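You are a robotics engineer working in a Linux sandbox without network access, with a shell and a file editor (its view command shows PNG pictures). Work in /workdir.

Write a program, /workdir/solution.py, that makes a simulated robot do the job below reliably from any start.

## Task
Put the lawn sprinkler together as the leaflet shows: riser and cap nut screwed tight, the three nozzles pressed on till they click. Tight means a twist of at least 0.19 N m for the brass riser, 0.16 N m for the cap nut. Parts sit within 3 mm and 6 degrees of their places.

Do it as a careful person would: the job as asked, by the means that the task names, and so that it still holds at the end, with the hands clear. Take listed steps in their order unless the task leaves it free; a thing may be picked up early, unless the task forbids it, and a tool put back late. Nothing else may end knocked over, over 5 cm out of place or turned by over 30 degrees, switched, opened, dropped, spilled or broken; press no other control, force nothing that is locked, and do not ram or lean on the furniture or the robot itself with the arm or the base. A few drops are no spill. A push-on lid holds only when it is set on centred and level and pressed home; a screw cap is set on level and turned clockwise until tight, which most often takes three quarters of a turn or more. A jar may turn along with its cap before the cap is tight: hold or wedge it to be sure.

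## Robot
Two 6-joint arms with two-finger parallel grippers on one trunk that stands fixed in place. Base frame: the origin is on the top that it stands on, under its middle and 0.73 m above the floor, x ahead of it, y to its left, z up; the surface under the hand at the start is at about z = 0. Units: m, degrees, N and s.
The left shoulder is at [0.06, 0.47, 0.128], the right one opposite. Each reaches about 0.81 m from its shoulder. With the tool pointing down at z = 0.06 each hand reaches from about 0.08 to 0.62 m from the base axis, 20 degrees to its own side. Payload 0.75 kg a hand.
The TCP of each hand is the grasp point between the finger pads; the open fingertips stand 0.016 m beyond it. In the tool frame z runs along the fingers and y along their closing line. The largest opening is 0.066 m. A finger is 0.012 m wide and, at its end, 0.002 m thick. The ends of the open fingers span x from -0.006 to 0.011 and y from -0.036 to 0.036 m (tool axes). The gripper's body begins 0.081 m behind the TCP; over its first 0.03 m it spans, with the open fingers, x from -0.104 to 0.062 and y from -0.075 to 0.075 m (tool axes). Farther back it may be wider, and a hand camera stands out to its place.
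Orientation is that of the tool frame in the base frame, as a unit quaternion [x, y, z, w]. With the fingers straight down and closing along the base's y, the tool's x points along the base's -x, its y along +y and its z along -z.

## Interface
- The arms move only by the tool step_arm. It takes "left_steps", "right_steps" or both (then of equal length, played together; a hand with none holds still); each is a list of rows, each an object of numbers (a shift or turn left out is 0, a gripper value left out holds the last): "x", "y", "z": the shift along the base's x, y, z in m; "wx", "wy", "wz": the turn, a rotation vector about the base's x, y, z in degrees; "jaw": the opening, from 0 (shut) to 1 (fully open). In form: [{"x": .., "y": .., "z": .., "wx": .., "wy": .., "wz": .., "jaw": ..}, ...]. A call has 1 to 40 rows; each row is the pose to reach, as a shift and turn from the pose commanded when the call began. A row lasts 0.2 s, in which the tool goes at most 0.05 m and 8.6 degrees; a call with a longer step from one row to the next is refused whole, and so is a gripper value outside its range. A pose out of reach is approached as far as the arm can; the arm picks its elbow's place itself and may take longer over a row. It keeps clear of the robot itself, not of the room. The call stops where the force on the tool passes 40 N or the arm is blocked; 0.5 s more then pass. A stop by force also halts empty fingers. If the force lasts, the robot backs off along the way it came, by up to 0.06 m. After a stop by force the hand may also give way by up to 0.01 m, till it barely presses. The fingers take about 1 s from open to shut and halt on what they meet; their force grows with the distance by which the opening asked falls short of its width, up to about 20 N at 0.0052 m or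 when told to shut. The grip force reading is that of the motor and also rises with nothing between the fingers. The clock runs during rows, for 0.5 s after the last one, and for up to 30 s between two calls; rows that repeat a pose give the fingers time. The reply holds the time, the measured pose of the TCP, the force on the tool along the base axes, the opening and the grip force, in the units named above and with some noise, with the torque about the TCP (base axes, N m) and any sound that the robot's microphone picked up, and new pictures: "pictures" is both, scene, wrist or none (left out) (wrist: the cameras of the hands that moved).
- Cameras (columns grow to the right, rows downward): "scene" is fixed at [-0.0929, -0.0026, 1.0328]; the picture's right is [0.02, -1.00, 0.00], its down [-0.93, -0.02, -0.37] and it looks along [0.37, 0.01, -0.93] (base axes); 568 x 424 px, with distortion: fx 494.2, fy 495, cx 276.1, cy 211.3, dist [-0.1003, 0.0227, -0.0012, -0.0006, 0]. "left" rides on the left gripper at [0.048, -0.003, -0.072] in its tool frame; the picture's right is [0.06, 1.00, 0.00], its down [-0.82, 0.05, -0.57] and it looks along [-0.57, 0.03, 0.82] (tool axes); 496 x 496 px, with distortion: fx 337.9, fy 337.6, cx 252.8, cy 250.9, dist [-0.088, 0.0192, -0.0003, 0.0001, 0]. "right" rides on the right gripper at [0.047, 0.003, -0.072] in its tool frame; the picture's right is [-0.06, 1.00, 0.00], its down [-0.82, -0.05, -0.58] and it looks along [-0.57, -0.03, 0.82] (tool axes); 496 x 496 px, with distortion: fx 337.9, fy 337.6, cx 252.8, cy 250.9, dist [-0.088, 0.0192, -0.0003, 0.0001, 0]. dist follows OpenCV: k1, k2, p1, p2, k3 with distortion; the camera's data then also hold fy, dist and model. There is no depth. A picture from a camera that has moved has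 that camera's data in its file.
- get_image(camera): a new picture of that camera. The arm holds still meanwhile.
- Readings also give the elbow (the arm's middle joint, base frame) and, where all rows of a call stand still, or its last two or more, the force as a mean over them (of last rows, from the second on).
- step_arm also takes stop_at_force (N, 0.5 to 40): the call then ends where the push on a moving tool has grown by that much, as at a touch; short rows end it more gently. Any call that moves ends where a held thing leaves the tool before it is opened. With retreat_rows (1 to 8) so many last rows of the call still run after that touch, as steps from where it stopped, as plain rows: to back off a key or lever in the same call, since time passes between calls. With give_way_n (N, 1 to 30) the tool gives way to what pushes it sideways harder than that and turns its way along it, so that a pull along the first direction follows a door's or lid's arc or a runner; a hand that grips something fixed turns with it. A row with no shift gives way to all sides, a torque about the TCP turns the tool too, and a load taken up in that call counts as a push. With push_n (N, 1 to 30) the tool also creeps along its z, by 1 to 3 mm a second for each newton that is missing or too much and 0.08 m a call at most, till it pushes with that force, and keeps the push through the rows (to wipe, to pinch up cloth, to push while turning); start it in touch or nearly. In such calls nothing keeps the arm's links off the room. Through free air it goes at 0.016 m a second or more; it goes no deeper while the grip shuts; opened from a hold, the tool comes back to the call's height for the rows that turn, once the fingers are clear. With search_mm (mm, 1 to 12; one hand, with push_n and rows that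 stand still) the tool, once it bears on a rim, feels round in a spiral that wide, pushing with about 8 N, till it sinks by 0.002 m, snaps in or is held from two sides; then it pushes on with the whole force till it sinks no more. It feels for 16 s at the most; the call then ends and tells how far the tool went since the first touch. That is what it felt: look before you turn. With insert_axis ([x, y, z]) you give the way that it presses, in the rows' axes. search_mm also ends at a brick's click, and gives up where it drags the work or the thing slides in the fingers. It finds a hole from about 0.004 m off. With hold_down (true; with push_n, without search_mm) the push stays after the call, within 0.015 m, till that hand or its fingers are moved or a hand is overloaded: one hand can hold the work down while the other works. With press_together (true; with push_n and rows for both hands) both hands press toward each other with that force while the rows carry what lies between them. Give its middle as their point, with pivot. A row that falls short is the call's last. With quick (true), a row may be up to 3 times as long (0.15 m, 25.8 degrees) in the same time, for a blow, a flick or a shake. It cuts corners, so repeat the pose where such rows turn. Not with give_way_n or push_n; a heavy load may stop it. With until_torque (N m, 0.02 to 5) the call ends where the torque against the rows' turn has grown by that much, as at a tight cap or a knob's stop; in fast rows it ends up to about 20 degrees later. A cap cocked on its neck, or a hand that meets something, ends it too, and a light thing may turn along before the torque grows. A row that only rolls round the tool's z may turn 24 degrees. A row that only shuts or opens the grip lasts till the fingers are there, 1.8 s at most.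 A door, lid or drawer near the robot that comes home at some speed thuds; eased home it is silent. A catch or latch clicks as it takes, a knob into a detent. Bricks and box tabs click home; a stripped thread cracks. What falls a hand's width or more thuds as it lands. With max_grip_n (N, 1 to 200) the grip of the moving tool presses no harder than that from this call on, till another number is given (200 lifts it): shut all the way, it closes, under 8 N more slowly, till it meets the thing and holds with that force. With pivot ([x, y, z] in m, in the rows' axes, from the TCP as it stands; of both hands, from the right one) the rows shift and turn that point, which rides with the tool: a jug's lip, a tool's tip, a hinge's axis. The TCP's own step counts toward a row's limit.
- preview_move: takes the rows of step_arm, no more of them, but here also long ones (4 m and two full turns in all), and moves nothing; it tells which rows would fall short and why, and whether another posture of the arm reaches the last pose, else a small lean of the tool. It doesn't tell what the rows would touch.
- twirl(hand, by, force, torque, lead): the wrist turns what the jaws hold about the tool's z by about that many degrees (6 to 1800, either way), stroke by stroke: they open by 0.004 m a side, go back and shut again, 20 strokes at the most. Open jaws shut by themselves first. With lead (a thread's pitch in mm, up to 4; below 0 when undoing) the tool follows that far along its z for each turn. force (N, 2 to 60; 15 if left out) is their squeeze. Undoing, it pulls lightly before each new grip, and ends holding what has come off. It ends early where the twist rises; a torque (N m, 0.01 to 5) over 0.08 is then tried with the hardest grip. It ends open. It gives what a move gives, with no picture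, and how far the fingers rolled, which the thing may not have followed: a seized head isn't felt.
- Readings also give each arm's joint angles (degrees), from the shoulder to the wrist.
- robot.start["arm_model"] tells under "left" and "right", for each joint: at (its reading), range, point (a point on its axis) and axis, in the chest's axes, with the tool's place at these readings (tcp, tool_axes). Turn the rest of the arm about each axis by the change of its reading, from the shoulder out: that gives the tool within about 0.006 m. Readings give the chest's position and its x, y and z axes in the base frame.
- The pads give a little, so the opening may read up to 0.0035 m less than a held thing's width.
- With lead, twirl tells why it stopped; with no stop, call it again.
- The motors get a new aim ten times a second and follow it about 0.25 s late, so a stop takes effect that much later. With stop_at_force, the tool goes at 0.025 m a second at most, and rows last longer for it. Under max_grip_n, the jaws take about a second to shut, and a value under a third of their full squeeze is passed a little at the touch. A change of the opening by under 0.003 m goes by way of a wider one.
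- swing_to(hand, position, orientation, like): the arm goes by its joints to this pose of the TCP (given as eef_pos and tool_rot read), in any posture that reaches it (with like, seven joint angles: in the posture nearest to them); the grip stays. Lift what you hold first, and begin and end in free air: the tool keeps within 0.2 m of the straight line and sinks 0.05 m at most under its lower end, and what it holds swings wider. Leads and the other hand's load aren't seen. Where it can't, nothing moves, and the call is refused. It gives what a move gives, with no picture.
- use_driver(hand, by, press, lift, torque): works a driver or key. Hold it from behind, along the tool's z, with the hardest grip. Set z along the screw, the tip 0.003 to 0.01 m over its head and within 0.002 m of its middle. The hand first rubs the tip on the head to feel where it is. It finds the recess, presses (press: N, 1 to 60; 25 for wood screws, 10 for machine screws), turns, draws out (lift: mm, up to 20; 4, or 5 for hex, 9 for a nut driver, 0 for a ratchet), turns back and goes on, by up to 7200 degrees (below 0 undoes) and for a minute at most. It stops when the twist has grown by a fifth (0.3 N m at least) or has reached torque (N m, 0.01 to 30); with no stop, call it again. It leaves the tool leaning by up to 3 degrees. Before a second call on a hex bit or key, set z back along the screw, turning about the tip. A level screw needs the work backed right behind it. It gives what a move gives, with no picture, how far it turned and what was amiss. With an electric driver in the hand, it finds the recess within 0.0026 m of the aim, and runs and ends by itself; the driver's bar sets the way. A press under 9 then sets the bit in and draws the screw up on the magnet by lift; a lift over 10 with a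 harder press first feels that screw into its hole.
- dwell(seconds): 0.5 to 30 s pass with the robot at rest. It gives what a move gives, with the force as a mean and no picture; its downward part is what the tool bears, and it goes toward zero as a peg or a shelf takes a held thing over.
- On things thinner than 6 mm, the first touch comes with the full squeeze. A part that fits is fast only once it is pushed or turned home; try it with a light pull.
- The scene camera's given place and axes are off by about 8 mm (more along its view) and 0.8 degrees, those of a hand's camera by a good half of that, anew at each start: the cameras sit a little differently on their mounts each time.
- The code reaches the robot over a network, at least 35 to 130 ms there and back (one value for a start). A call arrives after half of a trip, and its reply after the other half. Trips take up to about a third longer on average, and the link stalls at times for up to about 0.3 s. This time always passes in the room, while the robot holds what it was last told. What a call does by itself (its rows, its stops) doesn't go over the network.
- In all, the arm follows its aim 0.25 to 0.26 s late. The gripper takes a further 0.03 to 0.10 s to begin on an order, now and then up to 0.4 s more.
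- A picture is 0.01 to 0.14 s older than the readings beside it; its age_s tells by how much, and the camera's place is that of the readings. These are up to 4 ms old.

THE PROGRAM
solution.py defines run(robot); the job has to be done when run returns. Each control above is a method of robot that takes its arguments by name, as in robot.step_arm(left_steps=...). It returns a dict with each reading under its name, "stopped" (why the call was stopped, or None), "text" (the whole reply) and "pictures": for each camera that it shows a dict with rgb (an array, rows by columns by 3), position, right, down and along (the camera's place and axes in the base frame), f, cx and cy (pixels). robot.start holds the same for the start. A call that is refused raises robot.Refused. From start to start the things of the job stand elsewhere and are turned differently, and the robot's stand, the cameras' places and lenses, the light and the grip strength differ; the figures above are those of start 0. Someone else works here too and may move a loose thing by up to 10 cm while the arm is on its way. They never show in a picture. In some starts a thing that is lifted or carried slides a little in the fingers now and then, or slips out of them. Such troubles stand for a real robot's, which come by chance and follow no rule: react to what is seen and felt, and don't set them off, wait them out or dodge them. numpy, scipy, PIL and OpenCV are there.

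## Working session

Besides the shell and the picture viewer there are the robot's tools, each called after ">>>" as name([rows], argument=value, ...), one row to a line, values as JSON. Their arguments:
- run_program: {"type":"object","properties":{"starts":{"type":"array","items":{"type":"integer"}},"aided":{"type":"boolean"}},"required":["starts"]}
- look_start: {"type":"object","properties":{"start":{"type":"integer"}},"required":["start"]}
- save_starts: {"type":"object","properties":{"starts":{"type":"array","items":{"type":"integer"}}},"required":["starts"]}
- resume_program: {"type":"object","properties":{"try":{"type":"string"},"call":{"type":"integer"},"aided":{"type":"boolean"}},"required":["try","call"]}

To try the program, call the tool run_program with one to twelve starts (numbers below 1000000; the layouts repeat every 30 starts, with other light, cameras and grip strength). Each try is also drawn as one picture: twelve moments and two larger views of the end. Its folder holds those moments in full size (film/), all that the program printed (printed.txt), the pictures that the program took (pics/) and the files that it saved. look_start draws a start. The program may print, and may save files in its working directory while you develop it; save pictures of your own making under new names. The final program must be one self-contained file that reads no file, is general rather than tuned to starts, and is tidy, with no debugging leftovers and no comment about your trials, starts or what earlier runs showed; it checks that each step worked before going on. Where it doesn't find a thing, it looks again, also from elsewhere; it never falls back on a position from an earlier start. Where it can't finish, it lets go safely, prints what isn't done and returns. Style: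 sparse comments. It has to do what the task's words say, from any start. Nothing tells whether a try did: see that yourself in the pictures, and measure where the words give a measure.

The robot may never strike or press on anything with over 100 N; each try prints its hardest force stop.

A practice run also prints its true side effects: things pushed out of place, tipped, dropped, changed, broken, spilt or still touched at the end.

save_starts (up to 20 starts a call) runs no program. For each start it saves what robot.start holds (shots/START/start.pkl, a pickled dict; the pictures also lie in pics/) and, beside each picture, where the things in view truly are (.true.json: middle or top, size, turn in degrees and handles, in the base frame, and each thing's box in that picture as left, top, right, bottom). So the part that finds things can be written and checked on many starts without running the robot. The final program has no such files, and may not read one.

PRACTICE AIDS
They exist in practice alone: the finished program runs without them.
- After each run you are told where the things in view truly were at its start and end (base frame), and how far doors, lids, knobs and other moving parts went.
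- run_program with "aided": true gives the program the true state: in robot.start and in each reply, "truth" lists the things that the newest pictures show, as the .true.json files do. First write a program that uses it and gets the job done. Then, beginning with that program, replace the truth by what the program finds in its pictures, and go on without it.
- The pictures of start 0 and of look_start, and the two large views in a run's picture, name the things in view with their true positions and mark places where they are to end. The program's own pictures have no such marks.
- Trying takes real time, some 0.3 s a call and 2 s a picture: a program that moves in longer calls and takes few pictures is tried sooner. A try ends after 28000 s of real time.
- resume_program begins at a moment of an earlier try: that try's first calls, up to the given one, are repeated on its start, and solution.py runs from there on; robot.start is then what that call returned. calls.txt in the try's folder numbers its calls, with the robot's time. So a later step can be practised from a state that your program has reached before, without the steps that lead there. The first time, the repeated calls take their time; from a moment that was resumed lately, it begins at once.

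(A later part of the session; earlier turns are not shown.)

```bash
cd /workdir && cat src/10_geometry.py src/20_shapes.py src/30_vision.py
```

```text
"""Assembles the lawn sprinkler. Lengths are in metres and angles in degrees unless a name says otherwise."""
from itertools import product

import cv2
import numpy as np
from numpy.linalg import inv, norm
from scipy.optimize import least_squares

MM = 0.001
BOARD = 0.012
UP = np.array([0.0, 0.0, 1.0])
DOWN = np.diag([-1.0, 1.0, -1.0])


class Failure(Exception):
    """A step did not work out."""


class NoWay(Failure):
    """The arm cannot get to a pose, and has not set out."""


# ---------------------------------------------------------------- geometry

def unit(v):
    return v / (norm(v, axis=-1, keepdims=True) + 1e-12)


def rot(x=0.0, y=0.0, z=0.0):
    return cv2.Rodrigues(np.radians([float(x), float(y), float(z)]))[0]


def rotvec(R):
    return np.degrees(cv2.Rodrigues(R)[0].ravel())


def pose(p=(0, 0, 0), R=np.eye(3)):
    T = np.eye(4)
    T[:3, :3], T[:3, 3] = R, p
    return T


def apply(T, X):
    return X @ T[:3, :3].T + T[:3, 3]


def raised(T, dz):
    return pose(UP * dz) @ T


def tilt(a, b=UP):
    return np.degrees(np.arctan2(norm(np.cross(a, b)), a @ b))


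def bearing(v):
    return np.degrees(np.arctan2(v[1], v[0]))


def wrap(angle, period=360):
    return (angle + period / 2) % period - period / 2


def turning(a, b):
    """The shortest turn from direction a to direction b."""
    return rot(*unit(np.cross(a, b)) * tilt(a, b))


def upright(T, p):
    return pose(p, turning(T[:3, 2], UP) @ T[:3, :3])


def leaning(angle, towards):
    return rot(z=towards) @ rot(y=angle)


# ---------------------------------------------------------------- kinematics

SHOULDER = {'left': np.array([0.06, 0.47, 0.128]), 'right': np.array([0.06, -0.47, 0.128])}
LINKS = np.array([[0, 0, 0], [59.55, 0, 300], [0, 0, 200], [0, 0, 100], [0, 0, 104.7], [0, 0, 95]]) * MM
AXES = np.eye(3)[[2, 1, 1, 2, 1, 2]]
LOWEST = np.array([-105, -45, 27, -110, 14, -172])
HIGHEST = np.array([105, 66, 150, 110, 120, 172])


def chain(q):
    """Tool pose from the shoulder, with each joint's place and axis."""
    p, R, places, axes = np.zeros(3), np.eye(3), [], []
    for angle, axis, link in zip(q, AXES, LINKS):
        places.append(p)
        axes.append(R @ axis)
        R = R @ rot(*axis * angle)
        p = p + R @ link
    return pose(p, R), np.array(places), np.array(axes)


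def jacobian(q, point=(0, 0, 0)):
    """Shift of a point on the tool and turn of the tool, per degree of each joint."""
    T, places, axes = chain(q)
    return np.vstack([np.radians(np.cross(axes, apply(T, np.array(point)) - places).T), axes.T])


def joints_for(T):
    """Elbow-up joint angles for a tool pose given from the shoulder, or None."""
    upper, fore, hand = norm(LINKS[1]), LINKS[2, 2] + LINKS[3, 2], LINKS[4, 2] + LINKS[5, 2]
    wrist = T[:3, 3] - hand * T[:3, 2]
    cosine = (wrist @ wrist - upper ** 2 - fore ** 2) / (2 * upper * fore)
    if abs(cosine) > 1:
        return None
    bend, crank = np.arccos(cosine), np.arctan2(LINKS[1, 0], LINKS[1, 2])
    lift = np.arctan2(norm(wrist[:2]), wrist[2]) - np.arctan2(fore * np.sin(bend), upper + fore * cosine)
    q = np.r_[bearing(wrist), np.degrees([lift - crank, bend + crank])]
    M = leaning(q[1] + q[2], q[0]).T @ T[:3, :3]
    return np.r_[q, bearing(M[:, 2]), np.degrees(np.arccos(min(M[2, 2], 1))), bearing([-M[2, 0], M[2, 1]])]


def difference(goal, T):
    return np.r_[goal[:3, 3] - T[:3, 3], rotvec(goal[:3, :3] @ T[:3, :3].T)]


def read_joints(side, reply):
    """The rounded joint readings, refined by the finer reading of the tool's pose."""
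    q = np.delete(reply[side + '_joint angles'], 2) * ([-1, 1, 1, -1, 1, -1] if side == 'left' else 1.0)
    quat = np.array(reply[side + '_tool_rot'])
    R = rot(*unit(quat[:3]) * 2 * np.degrees(np.arctan2(norm(quat[:3]), quat[3])))
    error = difference(pose(reply[side + '_eef_pos'] - SHOULDER[side], R), chain(q)[0])
    weight = 1 / np.repeat([0.1 * MM, 0.046], 3)
    J = jacobian(q) * weight[:, None]
    return q + np.linalg.solve(J.T @ J + np.eye(6) / 0.04 ** 2, J.T @ (error * weight))


# ---------------------------------------------------------------- the parts

class Shape:
    """A body of revolution. The profile is (radius, height) in mm, counter-clockwise."""

    def __init__(self, profile, creases=(), hidden=()):
        self.profile = np.array(profile) * MM
        self.creases, self.hidden = creases, hidden
        self.sides = np.roll(self.profile, -1, 0) - self.profile
        self.normals = unit(self.sides[:, ::-1] * [1, -1])
        self.radius, self.height = self.profile.max(0)
        corners = np.round(self.profile * 1e4).astype(np.int32) + np.int32([0, 4])
        corners[corners[:, 0] == 0, 0] = -10
        solid = cv2.fillPoly(np.zeros(corners.max(0)[::-1] + 5, np.uint8), [corners], 1)
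        self.solid = cv2.erode(solid, np.ones((5, 5), np.uint8)) > 0
        around = np.radians(np.arange(0, 360, 15))
        self.rings = np.stack([np.c_[r * np.cos(around), r * np.sin(around), around * 0 + z] for r, z in self.profile])

    def blocks(self, X, directions):
        reach = np.linspace(0, 1, 40)[1:, None] ** 1.5 * np.hypot(2 * self.radius, self.height)
        Y = (X[:, None] + directions[:, None] * reach) * 1e4
        rows = np.clip(Y[..., 2] + 4.5, 0, self.solid.shape[0] - 1).astype(int)
        columns = np.minimum(np.hypot(Y[..., 0], Y[..., 1]) + 0.5, self.solid.shape[1] - 1).astype(int)
        return self.solid[rows, columns].any(1)

    def edges(self, eye, spacing):
        """Visible edge points, their tangents, and whether each is on the outline."""
        away, above = np.hypot(eye[0], eye[1]) + 1e-9, eye[2]
        points, tangents, grazing = [], [], []
        for i, (r, z) in enumerate(self.profile):
            before, after = self.normals[i - 1], self.normals[i]
            if r > 0 and i not in self.hidden:
                count = max(12, int(2 * np.pi * r / spacing))
                f = (np.arange(count) + 0.5) * 2 * np.pi / count
                one, two = [n[0] * (away * np.cos(f) - r) + n[1] * (above - z) > 0 for n in (before, after)]
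                graze = (one ^ two) & (before[0] * after[1] > before[1] * after[0])
                keep = graze | (one & two & (i in self.creases))
                f = f[keep]
                points.append(np.c_[r * np.cos(f), r * np.sin(f), f * 0 + z])
                tangents.append(np.c_[-np.sin(f), np.cos(f), f * 0])
                grazing.append(graze[keep])
            cosine = (after[0] * r - after[1] * (above - z)) / (after[0] * away) if after[0] > 0.05 else 2
            if abs(cosine) < 1:
                count = max(1, round(norm(self.sides[i]) * away / norm(eye) / spacing))
                along = self.profile[i] + self.sides[i] * (np.arange(count)[:, None] + 0.5) / count
                for sign in (1, -1):
                    plane = np.array([[cosine, sign * np.sqrt(1 - cosine ** 2), 0], UP])
                    points.append(along @ plane)
                    tangents.append(np.tile(unit(self.sides[i]) @ plane, (count, 1)))
                    grazing.append(np.ones(count, bool))
        R = rot(z=bearing(eye))
        X, tangents, grazing = np.vstack(points) @ R.T, np.vstack(tangents) @ R.T, np.concatenate(grazing)
        back = unit(eye - X)
        seen = ~self.blocks(X, back)
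        return X[seen], tangents[seen], (grazing & ~self.blocks(X, -back))[seen]


class Part:
    """A kind of part: its shapes with their offsets, its colour, and the band (mm) where it is gripped."""

    def __init__(self, name, colour, shape, band=None, extras=()):
        self.name, self.colour, self.shape = name, colour, shape
        self.band = np.array(band or (0, 0)) * MM
        self.pieces = [(shape, np.zeros(3)), *extras]
        self.points = np.vstack([s.rings.reshape(-1, 3) + offset for s, offset in self.pieces])
        self.slices = np.array([np.vstack(pair) + offset for s, offset in self.pieces for pair in zip(s.rings, s.rings[1:])])
        self.width, self.height = 2 * shape.radius, shape.height
        self.round = not extras

    def core(self, X):
        """For points on the surface, points deep inside the same piece."""
        offsets = np.array([offset for _, offset in self.pieces])
        nearest = offsets[np.argmin(norm(X[:, None] - offsets, axis=2), 1)]
        return nearest + UP * np.clip(X[:, 2:], 0.2 * self.height, 0.8 * self.height)

    def edges(self, eye, spacing):
        found = [(offset, *s.edges(eye - offset, spacing)) for s, offset in self.pieces]
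        return [np.concatenate(column) for column in zip(*[(X + offset, t, o) for offset, X, t, o in found])]


SPIGOTS = [rot(z=angle)[:, 0] * 80 * MM for angle in (0, 120, 240)]
SPIGOT_SHAPE = Shape([(0, 0), (9.3, 0), (9.3, 12.7), (4.6, 12.7), (4.6, 22), (0, 22)], (2, 3, 4))

FOOT = Part('foot', 'green', Shape([(0, 0), (82, 0), (82, 4.5), (20.9, 24), (20.9, 43.5), (10.25, 43.5),
                                    (10.25, 20), (0, 20)], (4, 5), (3, 6)))
SCREEN = Part('grit screen', 'blue', Shape([(0, 0), (9.7, 0), (9.7, 17.4), (14.46, 17.4), (14.46, 26.5),
                                            (8.65, 26.5), (8.65, 3), (0, 3)], (4, 5), (6,)), (18, 26.5))
RISER = Part('brass riser', 'gold', Shape([(22, 0), (25.5, 0), (25.5, 25), (6.87, 29.9), (6.87, 66.9), (4.82, 69.3),
                                            (4.82, 76.7), (3.92, 79), (0, 79), (0, 20), (22, 20)], (2, 3, 4, 7), (1, 10)),
             (3, 24))
BUSH = Part('bearing bush', 'white', Shape([(7.47, 0), (13.9, 0), (13.9, 12.1), (7.47, 12.1)], (0, 1, 2, 3)), (2, 12))
ROTOR = Part('rotor', 'gold', Shape([(7.1, 0), (17.9, 0), (17.9, 24.7), (7.1, 24.7)], (2, 3)), (13, 24.7),
             [(SPIGOT_SHAPE, offset) for offset in SPIGOTS])
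NUT = Part('cap nut', 'gold', Shape([(6, 0), (14, 0), (14.9, 1.5), (14.9, 14), (12.3, 18.6), (7, 21), (0, 22.3),
                                      (0, 12), (6, 12)], (0, 3), (8,)), (2, 13))
NOZZLE = Part('nozzle', 'red', Shape([(4.9, 0), (8.85, 0), (8.85, 12.3), (4.43, 23.7), (1.15, 23.7), (1.15, 10),
                                      (4.9, 10)], (0, 4), (5, 6)), (2, 12.3))
HUB = Part('hub', 'gold', ROTOR.shape)
SPIGOT = Part('spigot', 'gold', SPIGOT_SHAPE)
CONNECTOR = Part('hose connector', 'gold', Shape([(0, 0), (13, 0), (13, 50), (0, 50)]))


# ---------------------------------------------------------------- pictures

MOUNT = {'left': pose(np.array([47.4, -2.7, -71.6]) * MM, rot(-28.06, -26.42, 83.61)),
         'right': pose(np.array([47.4, 2.9, -71.3]) * MM, rot(-26.86, -28.50, 90.19))}
# One finger as its camera sees it, in the tool frame, with y counted from its inner face.
FINGER_OUTLINE = np.array([[14.3, 12.7, -10], [9.59, 0.04, 15.59], [-0.7, -0.08, 15.29], [-9.68, 2.4, -10]]) * MM
FINGER_HULL = np.array([[10, 0, 16], [-1, 0, 16], [10, 2, 15], [-1, 2, 15], [24, 0, -62], [-31, 7, -72],
                        [24, 40, -62], [-31, 42, -72]]) * MM


def fingers(points, width):
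    return np.array([(points + [0, width / 2, 0]) * [1, sign, 1] for sign in (1, -1)])


class View:
    """A picture from a hand's camera. Its pose follows the arm's calibration."""

    grids = {}

    def __init__(self, arm, picture):
        self.arm, self.q, self.width, self.rgb = arm, arm.q, arm.width, picture['rgb']
        self.focus = np.array([picture['f'], picture.get('fy', picture['f'])])
        self.centre = np.array([picture['cx'], picture['cy']])
        self.dist = np.array(picture.get('dist', np.zeros(5)))
        self.size = np.array(self.rgb.shape[1::-1])
        self.log = cv2.GaussianBlur(np.log(self.rgb.astype(np.float32) + 12), (0, 0), 0.7)
        if arm.side not in self.grids:
            K = np.array([[self.focus[0], 0, self.centre[0]], [0, self.focus[1], self.centre[1]], [0, 0, 1]])
            uv = np.indices(self.size).T.reshape(-1, 1, 2).astype(np.float32)
            rays = cv2.undistortPointsIter(uv, K, self.dist, None, None, (cv2.TERM_CRITERIA_COUNT, 10, 0))
            self.grids[arm.side] = rays.reshape(*self.size[::-1], 2)
        self.grid = self.grids[arm.side]
        self.update()

    def update(self):
        self.tool = self.arm.tool(self.q)
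        self.camera = self.tool @ self.arm.mount
        self.eye = self.camera[:3, 3]
        self.hidden = self.cover(apply(self.tool, fingers(FINGER_HULL, self.width)), 4)

    def flat(self, X):
        P = (X - self.eye) @ self.camera[:3, :3]
        return P[..., :2] / np.maximum(P[..., 2:], 0.002)

    def pixels(self, X):
        xy = np.clip(self.flat(X), -3, 3)
        x, y, (k1, k2, p1, p2, k3) = xy[..., 0], xy[..., 1], self.dist
        r = x * x + y * y
        skew = np.stack([2 * p1 * x * y + p2 * (r + 2 * x * x), p1 * (r + 2 * y * y) + 2 * p2 * x * y], -1)
        return (xy * (1 + r * (k1 + r * (k2 + r * k3)))[..., None] + skew) * self.focus + self.centre

    def on_plane(self, uv, z):
        """Where the rays of these pixels meet a level plane."""
        u, v = np.clip(np.round(uv).astype(int), 0, self.size - 1).T
        ray = self.grid[v, u] @ self.camera[:3, :2].T + self.camera[:3, 2]
        return self.eye + ray * (z - self.eye[2]) / np.minimum(ray[..., 2:], -1e-3)

    def cover(self, clouds, margin):
        """The pixels that these convex clouds of points cover."""
        canvas = np.zeros((800, 800), np.uint8)
        for cloud in clouds:
            cv2.fillConvexPoly(canvas, cv2.convexHull(np.int32(np.clip(self.flat(cloud), -40, 40) * 350 + 400.5)), 1)
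        canvas = cv2.dilate(canvas, np.ones((2 * margin + 1,) * 2, np.uint8))
        return cv2.remap(canvas, self.grid * 350 + 400, None, cv2.INTER_NEAREST) > 0

    def shows(self, X, margin=3):
        uv = self.pixels(X)
        u, v = np.clip(uv.astype(int), 0, self.size - 1).T
        return ((uv > margin) & (uv < self.size - 1 - margin)).all(-1) & ~self.hidden[v, u]

    def across(self, X, tangents):
        uv = self.pixels(X)
        return uv, unit(self.pixels(X + tangents * 0.1 * MM) - uv)[:, ::-1] * [1, -1]

    def silhouette(self, part, T, margin=0):
        canvas = np.zeros(self.size[::-1], np.uint8)
        for points in np.int32(self.pixels(apply(T, part.slices)) * 8):
            cv2.fillConvexPoly(canvas, cv2.convexHull(points), 1, shift=3)
        return (cv2.dilate(canvas, np.ones((2 * margin + 1,) * 2, np.uint8)) if margin else canvas) > 0

    def colour(self, name):
        """How surely each pixel has this colour, from 0 to 1."""
        r, g, b = (self.log - self.arm.cast).transpose(2, 0, 1)
        if name == 'white':
            size = int(0.008 * self.focus[0] / max(self.eye[2], 0.08)) * 2 + 1
            light = (g + b) / 2
            brighter = cv2.morphologyEx(light, cv2.MORPH_TOPHAT, cv2.getStructuringElement(cv2.MORPH_ELLIPSE, (size, size)))
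            nearby = cv2.dilate(cv2.medianBlur(brighter, 5), np.ones((size, size), np.uint8))
            score = np.minimum((brighter - np.maximum(0.07, 0.35 * nearby - 0.04)) / 0.08, (0.34 - np.hypot(r - g, g - b)) / 0.08)
        elif name == 'gold':
            score = np.minimum((g - b - 0.39) / 0.15, (0.32 - abs(r - g - 0.25)) / 0.1)
        else:
            score = {'green': g - 0.6 * r - 0.4 * b - 0.08, 'red': r - 1.4 * g + 0.4 * b - 0.22,
                     'blue': b - 0.5 * (r + g) - 0.2}[name] / 0.15
        return np.clip(score, 0, 1)

    def blobs(self, colour, known=()):
        """Patches of this colour that the known things do not explain: place on the bench, diameter and outline."""
        mask = (self.colour(colour) > 0.5) & ~self.hidden
        for thing in known:
            if thing.part.colour == colour and (thing.middle - self.eye) @ self.camera[:3, 2] > 0.05:
                mask &= ~self.silhouette(thing.part, thing.pose, 6)
        mask = cv2.morphologyEx(np.uint8(mask), cv2.MORPH_CLOSE, np.ones((3, 3), np.uint8))
        found = []
        for outline in cv2.findContours(mask, cv2.RETR_EXTERNAL, cv2.CHAIN_APPROX_NONE)[0]:
            moments = cv2.moments(outline)
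            if moments['m00'] > 30:
                point = self.on_plane(np.array([moments['m10'], moments['m01']]) / moments['m00'], 0.02)
                scale = (point - self.eye) @ self.camera[:3, 2] / self.focus[0]
                found.append((point, (2 * np.sqrt(moments['m00'] / np.pi) + 1) * scale, outline))
        return found


def sample(image, uv):
    return cv2.remap(image, uv.astype(np.float32), None, cv2.INTER_LINEAR, borderValue=(np.nan,) * 3)


def edge_offsets(image, uv, normals, outline, reach):
    """Distance along each normal to the nearest strong edge, and how clear that edge is."""
    steps = np.arange(-reach - 1, reach + 1.01, 0.5)
    line, along = uv[:, None] + normals[:, None] * steps[:, None], (normals[:, ::-1] * [-1, 1])[:, None]
    values = sum(sample(image, line + k * along) for k in (-1.5, 0, 1.5)) / 3
    change = np.nan_to_num(values[:, 4:] - values[:, :-4])
    light = change.mean(2)
    hue = norm(change - light[..., None], axis=2)
    strength, steps = np.where(outline[:, None], np.hypot(0.15 * light, hue), np.hypot(light, 2 * hue)), steps[2:-2]
    before, here, after = strength[:, :-2], strength[:, 1:-1], strength[:, 2:]
    peak = (here >= before) & (here > after) & (before > 0) & (after > 0)
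    best = np.arange(len(uv)), np.argmax(peak * here * np.exp(-0.8 * (steps[1:-1] / reach) ** 2), 1)
    fine = 0.25 * (before - after) / np.minimum(before - 2 * here + after, -1e-9)
    return steps[1:-1][best[1]] + np.clip(fine[best], -0.25, 0.25), np.clip((here * peak)[best] / 0.06 - 0.33, 0, 1)


def colour_offsets(image, uv, normals, reach):
    """Distance along each outward normal to where the part's colour ends, and how clearly it ends."""
    steps = np.arange(-reach - 4, reach + 5.0)
    values, n = sample(image, uv[:, None] + normals[:, None] * steps[:, None]), len(steps)
    drop = np.nan_to_num(sum(values[:, 4 - k:n - 4 - k] - values[:, 4 + k:n - 4 + k] for k in (1, 2, 4)) / 3)
    best = np.argmax(drop * np.exp(-0.5 * (steps[4:-4] / reach) ** 2), 1)
    return steps[4:-4][best], np.clip(drop[np.arange(len(uv)), best] * 2 - 0.5, 0, 1)


def fit(views, part, guess, doubt, rough=(), fine=(6, 4, 2.5, 2), axes=np.eye(3), held=False):
    """Moves the guessed pose till the part's edges lie on those in the pictures.

    doubt: how far the guess may be off, in mm along and degrees about the axes. rough, fine: search widths in
    pixels, for the border of the part's colour and for sharp edges. Returns the share of edges found and the pose.
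    """
    T, spread = guess, np.array(doubt) * np.repeat([MM, 1], 3)
    masks = [np.where(view.hidden & (not held), np.float32('nan'), np.float32(1)) for view in views]
    colours = [view.colour(part.colour) * mask for view, mask in zip(views, masks)] if rough else masks
    logs = [view.log * mask[..., None] for view, mask in zip(views, masks)]
    share = 0.0
    for stage, reach in enumerate([*rough, *fine]):
        J, offsets, clear = [], [], []
        by_colour = stage < len(rough)
        for view, colour, log in zip(views, colours, logs):
            eye = apply(inv(T), view.eye)
            local, tangents, outline = part.edges(eye, norm(eye) / view.focus[0] * 4)
            X = apply(T, local)
            between = held and abs(apply(inv(view.tool), X)[:, 1]) < view.width / 2 + 0.003
            keep = (view.shows(X) | between) & (outline | (not by_colour))
            if keep.sum() < 8:
                continue
            X, local, outline = X[keep], local[keep], outline[keep]
            uv, normals = view.across(X, tangents[keep] @ T[:3, :3].T)
            if by_colour:
                inner = view.pixels(apply(T, part.core(local)))
                normals *= np.sign(((uv - inner) * normals).sum(1))[:, None]
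            offset, weight = (colour_offsets(colour, uv, normals, reach) if by_colour
                              else edge_offsets(log, uv, normals, outline, reach))
            moves = [*axes.T, *(np.radians(np.cross(axis, X - T[:3, 3])) for axis in axes.T)]
            J.append(np.stack([((view.pixels(X + 1e-5 * m) - uv) * normals).sum(1) * 1e5 for m in moves], 1))
            offsets.append(offset)
            clear.append(weight)
        if not J:
            return 0.0, T
        J, offsets, clear = np.vstack(J), np.concatenate(offsets), np.concatenate(clear)
        home, step = (difference(guess, T).reshape(2, 3) @ axes).ravel(), np.zeros(6)
        for k in range(6):
            scale = max(2 if by_colour else 0.6, reach * 0.6 ** (k + 1 - by_colour))
            weight = clear / (1 + ((offsets - J @ step) / scale) ** 2) ** 2 / (9 if by_colour else 1)
            step = np.linalg.solve(J.T @ (J * weight[:, None]) + np.diag(spread ** -2.0),
                                   J.T @ (weight * offsets) + home / spread ** 2)
        share = np.mean(clear * (abs(offsets - J @ step) < (3 if by_colour else 1)))
        T = pose(T[:3, 3] + axes @ step[:3], rot(*axes @ step[3:]) @ T[:3, :3])
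    return share, T


def best(scored):
    return max(scored, key=lambda item: item[0])


def patch(view, part, point, known):
    """The pixels of the part's colour that belong to whatever lies near this point."""
    blobs = [blob for blob in view.blobs(part.colour, known) if norm(blob[0] - point) < 0.13]
    canvas = np.zeros(view.size[::-1], np.uint8)
    if blobs:
        main = best((min(blob[1], part.width) - 0.4 * norm(blob[0] - point), blob) for blob in blobs)[1]
        for place, _, outline in blobs:
            if norm(place - main[0]) < (0.012 if part.round else 0.105):
                cv2.fillPoly(canvas, [outline], 1)
    return canvas > 0


def attitudes(part):
    if not part.round:
        tilts = [np.eye(3)] + [rot(*rot(z=angle)[:, 0] * 12) for angle in range(0, 360, 60)]
        return [R @ rot(z=angle) for R in tilts for angle in range(0, 120, 6)]
    counts = {angle: max(1, round(18 * np.sin(np.radians(angle)))) for angle in range(0, 181, 18)}
    return [leaning(angle, 360 * k / count) for angle, count in counts.items() for k in range(count)]


def recognise(views, part, point, known):
    """How well the part can explain two views of this point, in any attitude; and its pose."""
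    def middle(mask):
        moments = cv2.moments(np.uint8(mask), True)
        return np.array([moments['m10'], moments['m01']]) / max(moments['m00'], 1)

    def drawn(what, T):
        return [view.silhouette(what, T) & ~view.hidden for view in views]

    def overlap(T):
        return np.mean([np.count_nonzero(a & b) / np.count_nonzero(a | b) for a, b in zip(drawn(part, T), masks)])

    def centred(T):
        centre = apply(T, UP * part.height / 2)
        J = np.vstack([(view.pixels(centre + np.eye(3) * MM) - view.pixels(centre)).T for view in views])
        off = np.concatenate([aim - middle(mask) for aim, mask in zip(middles, drawn(body, T))])
        return pose(np.linalg.solve(J.T @ J + 0.01 * np.eye(3), J.T @ off) * MM) @ T

    def judged(guess, doubt):
        share, T = fit(views, part, guess, doubt, (8, 4) if part.colour != 'white' else (), (8, 5, 3, 2.5))
        lowest = apply(T, part.points)[:, 2].min()
        return share + overlap(T) - 30 * max(0, -0.005 - lowest) - 5 * max(0, lowest - BOARD - 0.005), T

    body, inward = part if part.round else HUB, pose(UP * -0.35 * part.height)
    masks = [patch(view, part, point, known) for view in views]
    if not all(mask.any() for mask in masks):
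        return 0.0, None
    middles = [middle(patch(view, body, point, known)) for view in views]
    start = centred(centred(pose(point) @ inward))
    guesses = [start @ inv(inward) @ pose(R=R) @ inward for R in attitudes(part)]
    ranked, varied = sorted(map(centred, guesses) if part.round else guesses, key=overlap, reverse=True), []
    for T in ranked[:40]:
        if all(tilt(T[:3, 2], other[:3, 2]) > (30 if part.round else 5) for other in varied):
            varied.append(T)
    score, T = best(judged(T, (4, 4, 4, 12, 12, 12)) for T in varied[:7] + [start, guesses[-1]] * part.round)
    if part is BUSH and T[2, 2] < 0:
        T = T @ pose(UP * part.height, DOWN)
    level = BOARD * (start[2, 3] > BOARD / 2)
    standing, S = best(judged(upright(T, [*p[:2], level]), (4, 4, 0.5, 0.2, 0.2, 3)) for p in (start[:3, 3], T[:3, 3]))
    if standing > score - (0.25 if tilt(T[:3, 2]) < 8 else 0.08):
        score, T = max(score, standing), S
    return score, pose(T[:3, 3], leaning(tilt(T[:3, 2]), bearing(T[:3, 2]))) if part.round else T


def find_fingers(views):
    """Where the tool point lies in the camera's frame, from the outline of the dark open fingers."""
    view = views[0]
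    bright = np.median([v.log.mean(2) for v in views], 0).astype(np.float32)
    corners = apply(view.tool, fingers(FINGER_OUTLINE, view.width))
    points, tangents = [], []
    for sign, finger in zip((1, -1), corners):
        for a, b, count in zip(finger, finger[1:], (14, 8, 14)):
            points.append(a + (b - a) * np.linspace(0.1, 0.9, count)[:, None])
            tangents.append(np.tile(sign * unit(b - a), (count, 1)))
    X = np.vstack(points)
    normals = view.across(X, np.vstack(tangents))[1]
    shift = np.zeros(3)
    for span, gap in ((16, 6), (4, 3), (1, 1.5), (0.3, 1)):
        shifts = shift + (np.indices((13, 13, 13)).reshape(3, -1).T - 6) / 6 * span * MM
        uv = view.pixels(X + shifts[:, None])
        contrast = np.nan_to_num(sample(bright, uv - gap * normals) - sample(bright, uv + gap * normals))
        shift = shifts[np.argmax(np.minimum(contrast, 1.2).mean(1))]
    return apply(inv(view.camera), view.tool[:3, 3] + shift)
```

```bash
cd /workdir && cat src/40_arm.py src/50_bench.py src/60_hands.py
```

```text
# ---------------------------------------------------------------- the arms

JAW = 0.066
# Likely size of the errors: joint zeros, camera shift, camera turn, shoulder shift.
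ERROR_SIZE = np.r_[2, 0.5, 0.6, 3, 2, 3, [6 * MM] * 3, [0.35] * 3, [2 * MM] * 3]


def friction(q):
    """How far friction holds each joint behind its command."""
    return np.array([0.14, 0.2 + 1.3 * norm(chain(q)[0][:2, 3]), 0.36, 0.24, 0.23, 0.2])


class Arm:
    """One arm, moved in true coordinates with its calibration and the friction of its joints allowed for.

    command: the pose last commanded. sag: by how much each joint's command leads it, apart from friction.
    """

    def __init__(self, robot, side):
        self.robot, self.side, self.outward = robot, side, np.sign(SHOULDER[side][1])
        self.heard, self.cast, self.elbow_room = [], np.zeros(3, np.float32), 0.04
        self.read(robot.start)
        self.command, self.sag, self.synchronised = chain(self.q)[0], np.zeros(6), False
        self.calibrate(np.zeros(15))

    def calibrate(self, errors):
        self.errors, self.zeros, self.base = errors, errors[:6], SHOULDER[self.side] + errors[12:]
        self.mount = pose(errors[6:9]) @ MOUNT[self.side] @ pose(R=rot(*errors[9:12]))

    def read(self, reply):
        self.reply, self.q, self.width = reply, read_joints(self.side, reply), reply[self.side + '_grip_width']
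        self.heard += [line for line in reply.get('text', '').splitlines() if line.startswith('heard')]
        return reply

    @property
    def aim(self):
        aim = joints_for(self.command)
        return self.q if aim is None else self.q + wrap(aim - self.q)

    @property
    def clicked(self):
        return any('snap' in sound or 'click' in sound for sound in self.heard)

    @property
    def lag(self):
        return self.aim - self.sag - self.q

    def tool(self, q=None):
        return pose(self.base) @ chain((self.q if q is None else q) + self.zeros)[0]

    def solve(self, T, slack=0):
        """Joint readings for a true tool pose; None if they come within the slack of a limit."""
        q = joints_for(pose(-self.base) @ T)
        if q is None:
            return None
        q = q - self.zeros
        q[5] = wrap(q[5])
        free = (q > LOWEST + slack).all() and (q < HIGHEST - slack).all() and q[0] * self.outward < 25
        return q if free and self.elbow_out(q) < self.elbow_room - slack * MM else None

    def elbow_out(self, q):
        """How far the upper arm swings out towards the side wall, which comes closer behind the robot."""
        ahead, left, _ = leaning(q[1], q[0])[:, 2] * LINKS[1, 2]
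        return left * self.outward + 0.4 * max(0, -0.11 - ahead)

    def synchronise(self):
        """Makes the commanded pose known, by commanding the present one outright. Only in free air."""
        at = {name: self.reply[f'{self.side}_{name}'] for name in ('eef_pos', 'tool_rot', 'joint angles')}
        self.command, self.synchronised = chain(self.q)[0], True
        self.read(self.robot.swing_to(hand=self.side, position=at['eef_pos'], orientation=at['tool_rot'],
                                      like=at['joint angles']))

    def send(self, poses, width=None, **options):
        """Commands these poses in turn; returns the reason if the move was stopped."""
        for first in range(0, len(poses), 40):
            batch = poses[first:first + 40]
            rows = [dict(zip(('x', 'y', 'z', 'wx', 'wy', 'wz'), difference(T, self.command).tolist())) for T in batch]
            if width is not None:
                rows[0]['jaw'] = float(np.clip(width / JAW, 0, 1))
            lead = (self.command - chain(self.q)[0])[:3, 3]
            stopped = self.read(self.robot.step_arm(**{self.side + '_steps': rows}, **options))['stopped']
            if stopped:
                self.command, self.synchronised = pose(lead * ('torque' in stopped)) @ chain(self.q)[0], False
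                return stopped
            self.command = batch[-1]
        return None

    def rest(self, rows=1, **options):
        return self.send([self.command] * rows, **options)

    def steer(self, aims, **options):
        """Commands these joint angles in turn."""
        poses = [self.command]
        for a, b in zip([self.aim, *aims], aims):
            step = difference(chain(b)[0], poses[-1])
            count = int(max(norm(step[:3]) / 0.046, norm(step[3:]) / (8 if abs(b - a)[:5].max() > 1e-6 else 23))) + 1
            poses += [chain(a + (b - a) * (i + 1) / count)[0] for i in range(count)]
        return self.send(poses[1:], **options)

    def play(self, waypoints, width=None, learning=1.0):
        """Goes through the joint waypoints; returns the reason if the move was stopped.

        learning: the share of the error at the end that is put down to sag; none where the hand may touch something.
        """
        start = q = self.q
        aims, lag = [], np.clip(self.lag, -friction(q), friction(q))
        for target in waypoints:
            change, band = target - q, friction(target)
            heading = np.sign(change) * (abs(change) > 0.04)
            lag = np.where(heading, heading * band, lag)
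            count = int(max(norm(jacobian(q)[:3] @ change) / 0.036, abs(change).max() / 7)) + 1
            aims += [q + change * (i + 1) / count + lag + self.sag for i in range(count)]
            q = target
        stopped = self.steer(aims, width=width)
        if not stopped:
            moved = ((self.q - start) * heading > 0.2) | (abs(change) > 2)
            self.sag = self.sag + learning * (self.lag - np.where(moved, heading * band, np.clip(self.lag, -band, band)))
        return stopped

    def line(self, goal, **options):
        """Goes straight to a pose nearby."""
        T = self.tool()
        step = difference(goal, T)
        count = int(norm(step[:3]) / 0.012) + 1
        between = [pose(T[:3, 3] + step[:3] * f, rot(*step[3:] * f) @ T[:3, :3]) for f in np.arange(1, count + 1) / count]
        waypoints = [q for q in (self.solve(T, -6) for T in between) if q is not None]
        if not waypoints:
            raise Failure('a pose is out of reach')
        return self.play(waypoints, **options)

    def miss(self, goal, tip):
        T = self.tool()
        return np.r_[apply(goal, tip) - apply(T, tip), difference(goal, T)[3:]]

    def nudge(self, goal, tip, learning=0.4):
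        """One small step to the goal. The wrist stands in for big joints that would have to reverse a little."""
        weight = 1 / np.array([0.25 * MM, 0.25 * MM, 0.7 * MM, 0.45, 0.45, 1.5])
        J, error = jacobian(self.q + self.zeros, tip) * weight[:, None], self.miss(goal, tip) * weight
        change, free = np.linalg.solve(J, error), np.ones(6, bool)
        for backward in ([0, 0.5, 0, 0.6, 0, 0.8], [0.04, 0.4, 0.3, 0.5, 0.1, 0.8]):
            free &= abs(change) > np.where(change * self.lag < 0, backward, [0, 0, 0, 0.35, 0, 0.3])
            change = np.zeros(6)
            if free.any():
                change[free] = np.linalg.lstsq(J[:, free], error, rcond=None)[0]
        return self.play([self.q + change], learning=learning)

    def approach(self, goal, tip, way=UP, side=0.001):
        """Comes to the goal in shrinking steps against this direction, correcting sideways on the way."""
        tries = 2
        for _ in range(12):
            error, turn = self.miss(goal, tip).reshape(2, 3)
            left = -error @ way
            off = norm(error + left * way)
            if -0.003 < left < 0.0012:
                tries -= 1
                if off < side and norm(turn[:2]) < 2 or tries < 0:
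                    break
            stay = max(0.45 * left - 0.0012, 0) if left > 0 else left * (left > -0.003)
            stay = left if off > 0.003 + 0.4 * left and left > 0 else stay
            target = pose(way * stay) @ goal
            if self.line(target) if norm(self.miss(target, tip)[:3]) > 0.02 else self.nudge(target, tip):
                raise Failure('the hand met something: ' + self.reply['stopped'])
            self.trace(goal, tip, way)

    def sink(self, goal, tip, free, give=0.005):
        """Goes steadily down to the goal. Below the free height over it, ends where the hand stays so far behind."""
        behind = 0
        for _ in range(40):
            above = -self.miss(goal, tip)[2]
            if above < 0.7 * MM or behind > give:
                break
            asked = min(0.004, above + 0.5 * MM) + behind
            clear = above - asked > free
            if self.nudge(raised(goal, above - asked), tip, learning=0.3 * clear):
                break
            behind = 0 if clear else max(0, asked - above - self.miss(goal, tip)[2])
            self.trace(goal, tip, UP)

    def push(self, depth, tip):
        return self.steer([self.aim + np.linalg.solve(jacobian(self.q, tip), [0, 0, -depth, 0, 0, 0])])

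    def relax(self):
        self.steer([self.q + self.sag])

    def roll(self, angle, step=7, **options):
        count, aim = int(abs(angle) / step) + 1, self.aim
        return self.steer([aim + np.eye(6)[5] * angle * (i + 1) / count for i in range(count)], **options)

    def twist(self):
        """The torque with which the hand turns clockwise."""
        readings = []
        for _ in range(3):
            self.rest()
            readings.append(-self.tool()[:3, 2] @ self.reply[self.side + '_ft_torque'])
        return np.mean(readings)

    def grip(self, width):
        self.rest(width=width)
        for _ in range(4):
            before = self.width
            if abs(before - width) < 0.7 * MM:
                break
            self.rest()
            if abs(self.width - before) < 0.2 * MM:
                break

    def look(self):
        self.rest(pictures='wrist')
        return View(self, self.reply['pictures'][self.side])


def calibrate(arms, sightings, tips, foot):
    """Fits the arms' errors to sightings of the level foot and of the fingers. Returns the foot's place and the misfit."""
    def residuals(x):
        for arm, errors in zip(arms, x[2:].reshape(-1, 15)):
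            arm.calibrate(errors * ERROR_SIZE)
        out = []
        for arm, q, seen in sightings:
            T = arm.tool(q) @ arm.mount @ seen
            out += [(apply(T, UP * 0.02) - [*x[:2], BOARD + 0.02]) / (0.5 * MM), T[:2, 2] / np.radians(0.15)]
        out += [apply(arm.mount, tip) / (0.3 * MM) for arm, tip in tips.items()]
        return np.concatenate([*out, x[2:]])

    start = np.concatenate([foot[:2], *[arm.errors / ERROR_SIZE for arm in arms]])
    x = least_squares(residuals, start, loss='soft_l1', f_scale=2, x_scale='jac', max_nfev=20).x
    misfit = abs(residuals(x)[:5 * len(sightings)]).max()
    return np.array([*x[:2], BOARD]), misfit


# ---------------------------------------------------------------- the bench

TIP = 0.016
BACK_OFF = 0.04


class Thing:
    def __init__(self, part, T):
        self.part, self.pose = part, T

    @property
    def middle(self):
        return apply(self.pose, UP * self.part.band.mean())

    def columns(self):
        """Upright cylinders (x, y, radius, top) that enclose it."""
        rings = np.array([[*offset[:2], z, r] for shape, offset in self.part.pieces for r, z in shape.profile if r > 0]
                         + [[*offset[:2] * f, 0.012, 0.016] for _, offset in self.part.pieces[1:] for f in (0.4, 0.7)])
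        centres = apply(self.pose, rings[:, :3])
        return np.c_[centres[:, :2], rings[:, 3], centres[:, 2] + rings[:, 3] * norm(self.pose[:2, 2])]


def hand_points(width):
    """Points on the fingers, their rail, the blocks on either side of it and the wrist, in the tool frame."""
    finger = [[4.5 + side * (5.2 + back * (0.18 if side > 0 else 0.35)), thick * (2 + 0.42 * back), 16 - back]
              for back in (0, 6, 14, 24, 36, 50, 65, 80) for side in (-1, 0, 1) for thick in (0, 1)]
    body = [[x, y, -81] for x in (-25, 0, 23) for y in np.linspace(-75, 75, 7)]
    body += [[x, y, z] for x, z in ((-104, -135), (-104, -104), (-86, -94), (-55, -104)) for y in (-24, 0, 24)]
    body += [[x, y, z] for x, z in ((38, -68), (52, -64), (62, -74)) for y in (-16, 16)]
    body += [[x, y, z] for x in (-38, 38) for y in (-38, 38) for z in (-140, -200)]
    return np.vstack([*fingers(np.array(finger) * MM, width), np.array(body) * MM])


class Bench:
    """What stands where: the board with the foot at its middle, what is round the board, and the parts.

    squeeze: by how much the berth given to the furniture is cut, to get at a part that lies close to it.
    """

    def __init__(self):
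        self.centre = np.array([0.36, 0.0, BOARD])
        self.loose, self.fitted, self.squeeze = [], [], 0.0

    @property
    def things(self):
        return self.loose + self.fitted

    def ground(self, X, margin=0.0):
        return BOARD * (abs(X[..., :2] - self.centre[:2]) < np.array([0.14, 0.35]) + margin).all(-1)

    def furniture(self, X, margin=0.0):
        """Height of the leaflet behind the board, the basket and tins to its right, the camera's stand and the walls."""
        x, y, margin = X[..., 0] - self.centre[0], X[..., 1] - self.centre[1], margin - self.squeeze
        leaflet = np.clip((x - 0.15 + margin) / 0.36, 0, 0.28) * (abs(y - 0.01) < 0.26 + 2 * margin)
        basket = (abs(x + 0.04) < 0.12 + margin) * (y < -0.405 + margin) * np.where(y < -0.44, 0.102, 0.088)
        tins = (x > 0.245 - margin) * (y < -0.37 + margin) * np.where(y < -0.47, 0.108, 0.068)
        stand = np.hypot(X[..., 0] - 0.03, X[..., 1]) < 0.045 + margin
        walls = (abs(y) > 0.715 - margin) | (x > 0.34 - margin)
        return np.max([leaflet, basket, tins, stand, walls], 0)

    def obstacles(self, ignore=()):
        return np.vstack([[0, 0, 0, 0]] + [t.columns() for t in self.things if t not in ignore])

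    def clearance(self, X, columns, margin):
        """The least height of these points over whatever is below them or within the margin beside them."""
        low, high = X[:, :2].min(0) - margin, X[:, :2].max(0) + margin
        columns = columns[((columns[:, :2] + columns[:, 2:3] > low) & (columns[:, :2] - columns[:, 2:3] < high)).all(1)]
        over = np.hypot(X[:, :1] - columns[:, 0], X[:, 1:2] - columns[:, 1]) < columns[:, 2] + margin
        tops = np.maximum((over * columns[:, 3]).max(1, initial=0), self.furniture(X, margin))
        return (X[:, 2] - np.maximum(np.where(tops > 0, tops + margin / 2, 0), self.ground(X, margin))).min()

    def cost(self, arm, poses, points, columns):
        """How awkward it is for the hand to pass through these poses; infinite if it cannot."""
        joints = [arm.solve(T, 2) for T in poses]
        if any(q is None for q in joints) or np.ptp(joints, axis=0).max() > 45:
            return np.inf
        X = np.vstack([apply(T, points) for T in poses])
        if self.clearance(X, columns, 0.003) < 0.0008:
            return np.inf
        tight = sum(self.clearance(X, columns, margin) < 0.0008 for margin in (0.007, 0.014))
        q = np.array(joints)
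        return 2 * tight + (max(0, 45 - q[:, 2].min()) / 16) ** 2 + (q[0, 3] / 45) ** 2 + (q[0, 5] / 120) ** 2

    def free_spots(self, radius, ignore):
        """Level places with room for a part, each with the distance to what stands nearest."""
        columns, around = self.obstacles(ignore), np.array([rot(z=angle)[:, 0] for angle in range(0, 360, 30)])
        for x in np.arange(0.15, 0.47, 0.02):
            for y in np.arange(-0.32, 0.4, 0.03):
                ring = [x, y, 0] + around * (radius + 0.02)
                room = (np.hypot(columns[:, 0] - x, columns[:, 1] - y) - columns[:, 2]).min() - radius
                if room > 0.025 and np.ptp(self.ground(ring)) == 0 and not self.furniture(ring, 0.03).any():
                    yield np.array([x, y, self.ground(ring)[0]]), room

    def route(self, arm, goal, points, floor):
        """Joint waypoints to the goal that keep these points clear of everything, and over the floor between."""
        def lifted(q, height):
            T = arm.tool(q)
            inward = unit((arm.base - T[:3, 3]) * [1, 1, 0])
            for pull in sorted(np.arange(-20, 21) * 0.01, key=abs):
                higher = arm.solve(pose(inward * pull) @ raised(T, max(0, height - apply(T, points)[:, 2].min())))
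                if higher is not None:
                    higher[5] = q[5] + wrap(higher[5] - q[5])
                    return higher
            return q

        def room(a, b):
            count = int(max(norm(jacobian(a)[:3] @ (b - a)) / 0.012, abs(b - a).max() / 6)) + 2
            return min(min(self.clearance(apply(arm.tool(q), points), columns, 0.01),
                           4 * (arm.elbow_room + 0.01 - arm.elbow_out(q))) for q in np.linspace(a, b, count))

        columns, options = self.obstacles(), []
        at_start, at_goal = min(room(arm.q, arm.q), 0), min(room(goal, goal), 0)
        near = norm(arm.tool(goal)[:3, 3] - arm.tool()[:3, 3]) < 0.03 and abs(goal - arm.q).max() < 25
        heights = [floor + extra for extra in (0, 0.02, 0.045, 0.075, 0.11, 0.15)]
        open_space = [np.array([-35 * arm.outward, 0, 80, 0, 100, roll]) for roll in (arm.q[5], goal[5])]
        for height, via in [(0.0, [])] * int(near) + [(height, via) for via in ([], open_space) for height in heights]:
            first, last = lifted(arm.q, height), lifted(goal, height)
            over = [lifted(q, height) for a, b in zip([first, *via], [*via, last])
                    for q in np.linspace(a, b, 3 + int(abs(b - a)[:3].max() / 20))]
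            ends = min(room(arm.q, first) - at_start, room(last, goal) - at_goal) + 0.012
            options.append((min(ends, *map(room, over, over[1:])), [arm.q, *over, goal]))
            if options[-1][0] >= 0.011:
                break
        least, way = best(options)
        self.log('ROUTE', len(options), least, at_start, at_goal) if len(options) > 6 else None
        if least < min(at_start, at_goal) - 0.04:
            raise NoWay('the arm has no clear way')
        return [b for a, b in zip(way, way[1:]) if abs(b - a).max() > 0.01] or [goal]


def grip_frame(part, lean, centred=False):
    """The tool's pose in the part's frame. With lean above 0 the fingers point away from the hand's camera."""
    (low, high), cosine, sine = part.band, np.cos(np.radians(lean)), abs(np.sin(np.radians(lean)))
    steep = abs(lean) > 30
    depth = max((high - low) / 2 * max(abs(cosine), 0.8), 0.0045 if steep else 0.0055)
    level = min(low + depth * cosine + 0.0052 * sine, high - 0.0025) if cosine > 0 else (low + high) / 2
    return pose(UP * level, rot(y=-lean) @ DOWN) @ pose([0 if centred else -0.0045 if steep else -0.0035, 0, depth - TIP])


def backed(T, distance=BACK_OFF):
    return T @ pose(UP * -distance)


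def spun(T, angle):
    return T @ pose(R=rot(z=angle))


def opening(part):
    return min(part.width + 0.016, JAW)


# ---------------------------------------------------------------- handling

SPINS = range(-180, 180, 15)
SIGHT_LINE = unit(np.array([-0.33, 0, 0.94]))


class Hands:
    """Moves the two arms about the bench, one at a time, and picks parts up and puts them down.

    load: the part in the active hand. hold: its pose in that hand's tool frame.
    """

    def __init__(self, robot):
        self.arms = [Arm(robot, side) for side in SHOULDER]
        self.bench = Bench()
        self.out = list(self.arms)
        self.load = self.hold = None

    def travel(self, arm, goal, width=None):
        for other in self.arms:
            if other is not arm:
                self.park(other)
        q = arm.solve(goal, -4)
        if q is None:
            raise NoWay('a pose is out of reach')
        self.out = [arm]
        self.follow(arm, q, width)

    def follow(self, arm, q, width):
        if not arm.synchronised:
            arm.synchronise()
        points = hand_points(max(arm.width, width or 0))
        if self.load:
            points = np.vstack([points, apply(self.hold, self.load.points[::3])])
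        if arm.play(self.bench.route(arm, q, points, 0.06 if self.load else 0.11), width):
            raise Failure('the arm was ' + arm.reply['stopped'])

    def park(self, arm):
        if arm in self.out:
            self.follow(arm, arm.solve(pose(SHOULDER[arm.side] + [0.24, 0, 0.14], DOWN), -15), JAW)
            self.out.remove(arm)

    def viewpoint(self, arm, point, distance, spin=0, least_lean=0):
        """A clear tool pose from which the camera sees the point ahead of the fingertips, or None."""
        heading, columns = bearing(point - arm.base), self.bench.obstacles()
        for lean, sign, further in product(range(least_lean, 50, 5), (-1, 1), (0, 0.02, 0.04)):
            R = leaning(sign * lean, heading) @ rot(z=spin) @ DOWN
            T = pose(point - R @ (arm.mount[:3, 3] + SIGHT_LINE * (distance + further)), R)
            if arm.solve(T, 4) is not None and self.bench.clearance(apply(T, hand_points(JAW)), columns, 0.015) > 0.012:
                return T
        return None

    def look_from(self, arm, T):
        try:
            self.travel(arm, T, JAW)
        except NoWay:
            return None
        return arm.look()

    def look_at(self, arm, point, distance, spin=0, least_lean=0):
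        T = self.viewpoint(arm, point, distance, spin, least_lean)
        return None if T is None else self.look_from(arm, T)

    def pick_costs(self, arm, thing, grip):
        """How awkward it is to take the thing with this grip, for each spin about the thing's axis."""
        points, columns = hand_points(opening(thing.part)), self.bench.obstacles([thing])
        lowest = apply(thing.pose, thing.part.points)[:, 2].min()
        resting = raised(thing.pose, np.clip(BOARD * (lowest > BOARD / 2) - lowest, -0.005, 0.005))
        costs = np.full(len(SPINS), np.inf)
        for i, spin in enumerate(SPINS):
            T = spun(resting, spin) @ grip
            if tilt(-T[:3, 2]) < 62 and abs(T[2, 1]) < 0.45:
                poses = [T, backed(T, 0.02), backed(T), raised(T, 0.03)]
                costs[i] = self.bench.cost(arm, poses, points, columns) + 6 * abs(T[2, 1])
        return costs

    def holds(self, arm):
        return abs(arm.width - self.load.width + 0.0015) < 0.0035

    def inspect(self, arm, view):
        """Measures how the load sits in the fingers; it may have slid or swivelled between the pads."""
        if not self.holds(arm):
            raise Failure(f'the {self.load.name} is not in the fingers')
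        pinch, axis = apply(self.hold, UP * self.load.band.mean()), self.hold[:3, 2]
        square, fits = pose(R=turning(axis, axis * [1, 0, 1])) @ pose(-pinch) @ self.hold, []
        near = [(0, 0, 0), (6, 0, 0), (-6, 0, 0), (13, 0, 0), (-13, 0, 0), (0, 0, 4), (0, 0, -3), (8, 0, 4), (-8, 0, 4),
                (0, 4, 0), (0, -4, 0)]
        far = [(swivel, x, z) for swivel in range(-90, 91, 15) for x, z in ((0, 0), (0, 6), (5, 3), (-5, 3))]
        for changes in (near, far):
            for swivel, x, z in changes:
                guess = view.tool @ pose(pinch * [1, 0, 1] + [x * MM, 0, z * MM], rot(y=swivel)) @ square
                share, T = fit([view], self.load, guess, (1.5, 0.4, 1, 0.5, 3, 0.5 if self.load.round else 2),
                               fine=(10, 6, 4, 2.5, 2), axes=view.tool[:3, :3], held=True)
                fits.append((share + 0.04 * (not fits) - abs(swivel) / 600, T))
            share, T = best(fits)
            if share > 0.5:
                break
        self.note('held', view, self.load, T, share, view.tool @ self.hold)
        self.hold = inv(view.tool) @ T
        return T

    def measure(self, thing, view):
        """Brings the thing's pose up to date from close by. Forgets the thing if it is no longer there."""
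        lean = 0.5 if tilt(thing.pose[:3, 2]) < 3 else 3
        doubt = (6, 6, 1.5, lean, lean, 3 if lean > 1 or not thing.part.round else 0.5)
        share, T = best(fit([view], thing.part, thing.pose, doubt, rough, fine)
                        for rough, fine in (((), (8, 5, 3, 2)), ((), (22, 14, 8, 5, 3, 2)), ((30, 15, 8), (8, 5, 3, 2))))
        self.note('loose', view, thing.part, T, share, thing.pose)
        if share < 0.4:
            self.bench.loose.remove(thing)
            raise Failure(f'the {thing.part.name} is not where it was')
        thing.pose = T

    def take(self, arm, thing, grip):
        self.travel(arm, backed(thing.pose @ grip), opening(thing.part))
        for _ in range(2):
            before = thing.middle
            self.measure(thing, arm.look())
            goal = thing.pose @ grip
            if norm(thing.middle - before) < 0.008:
                break
            self.travel(arm, backed(goal))
        self.bench.loose.remove(thing)
        arm.approach(goal, UP * TIP, -goal[:3, 2])
        self.log('at grasp', arm.miss(goal, UP * TIP) * [1e3, 1e3, 1e3, 1, 1, 1])
        self.load, self.hold = thing.part, inv(arm.tool()) @ thing.pose
        arm.grip(0)
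        self.log('gripped', arm.width, arm.reply[arm.side + '_grip_force'])
        if not self.holds(arm):
            raise Failure(f'the fingers missed the {thing.part.name}')

    def rise(self, arm, height, way=UP):
        """Lifts the hand by this much, or as far as the arm reaches."""
        T = arm.tool()
        for part in (1, 0.8, 0.6, 0.4, 0.2):
            goal = pose(way * height * part) @ T
            if arm.solve(goal) is not None:
                return arm.line(goal)
        return None

    def release(self, arm, clear=0.04):
        part, self.load = self.load, None
        arm.relax()
        arm.grip(opening(part))
        self.rise(arm, clear, -arm.tool()[:3, 2])
```

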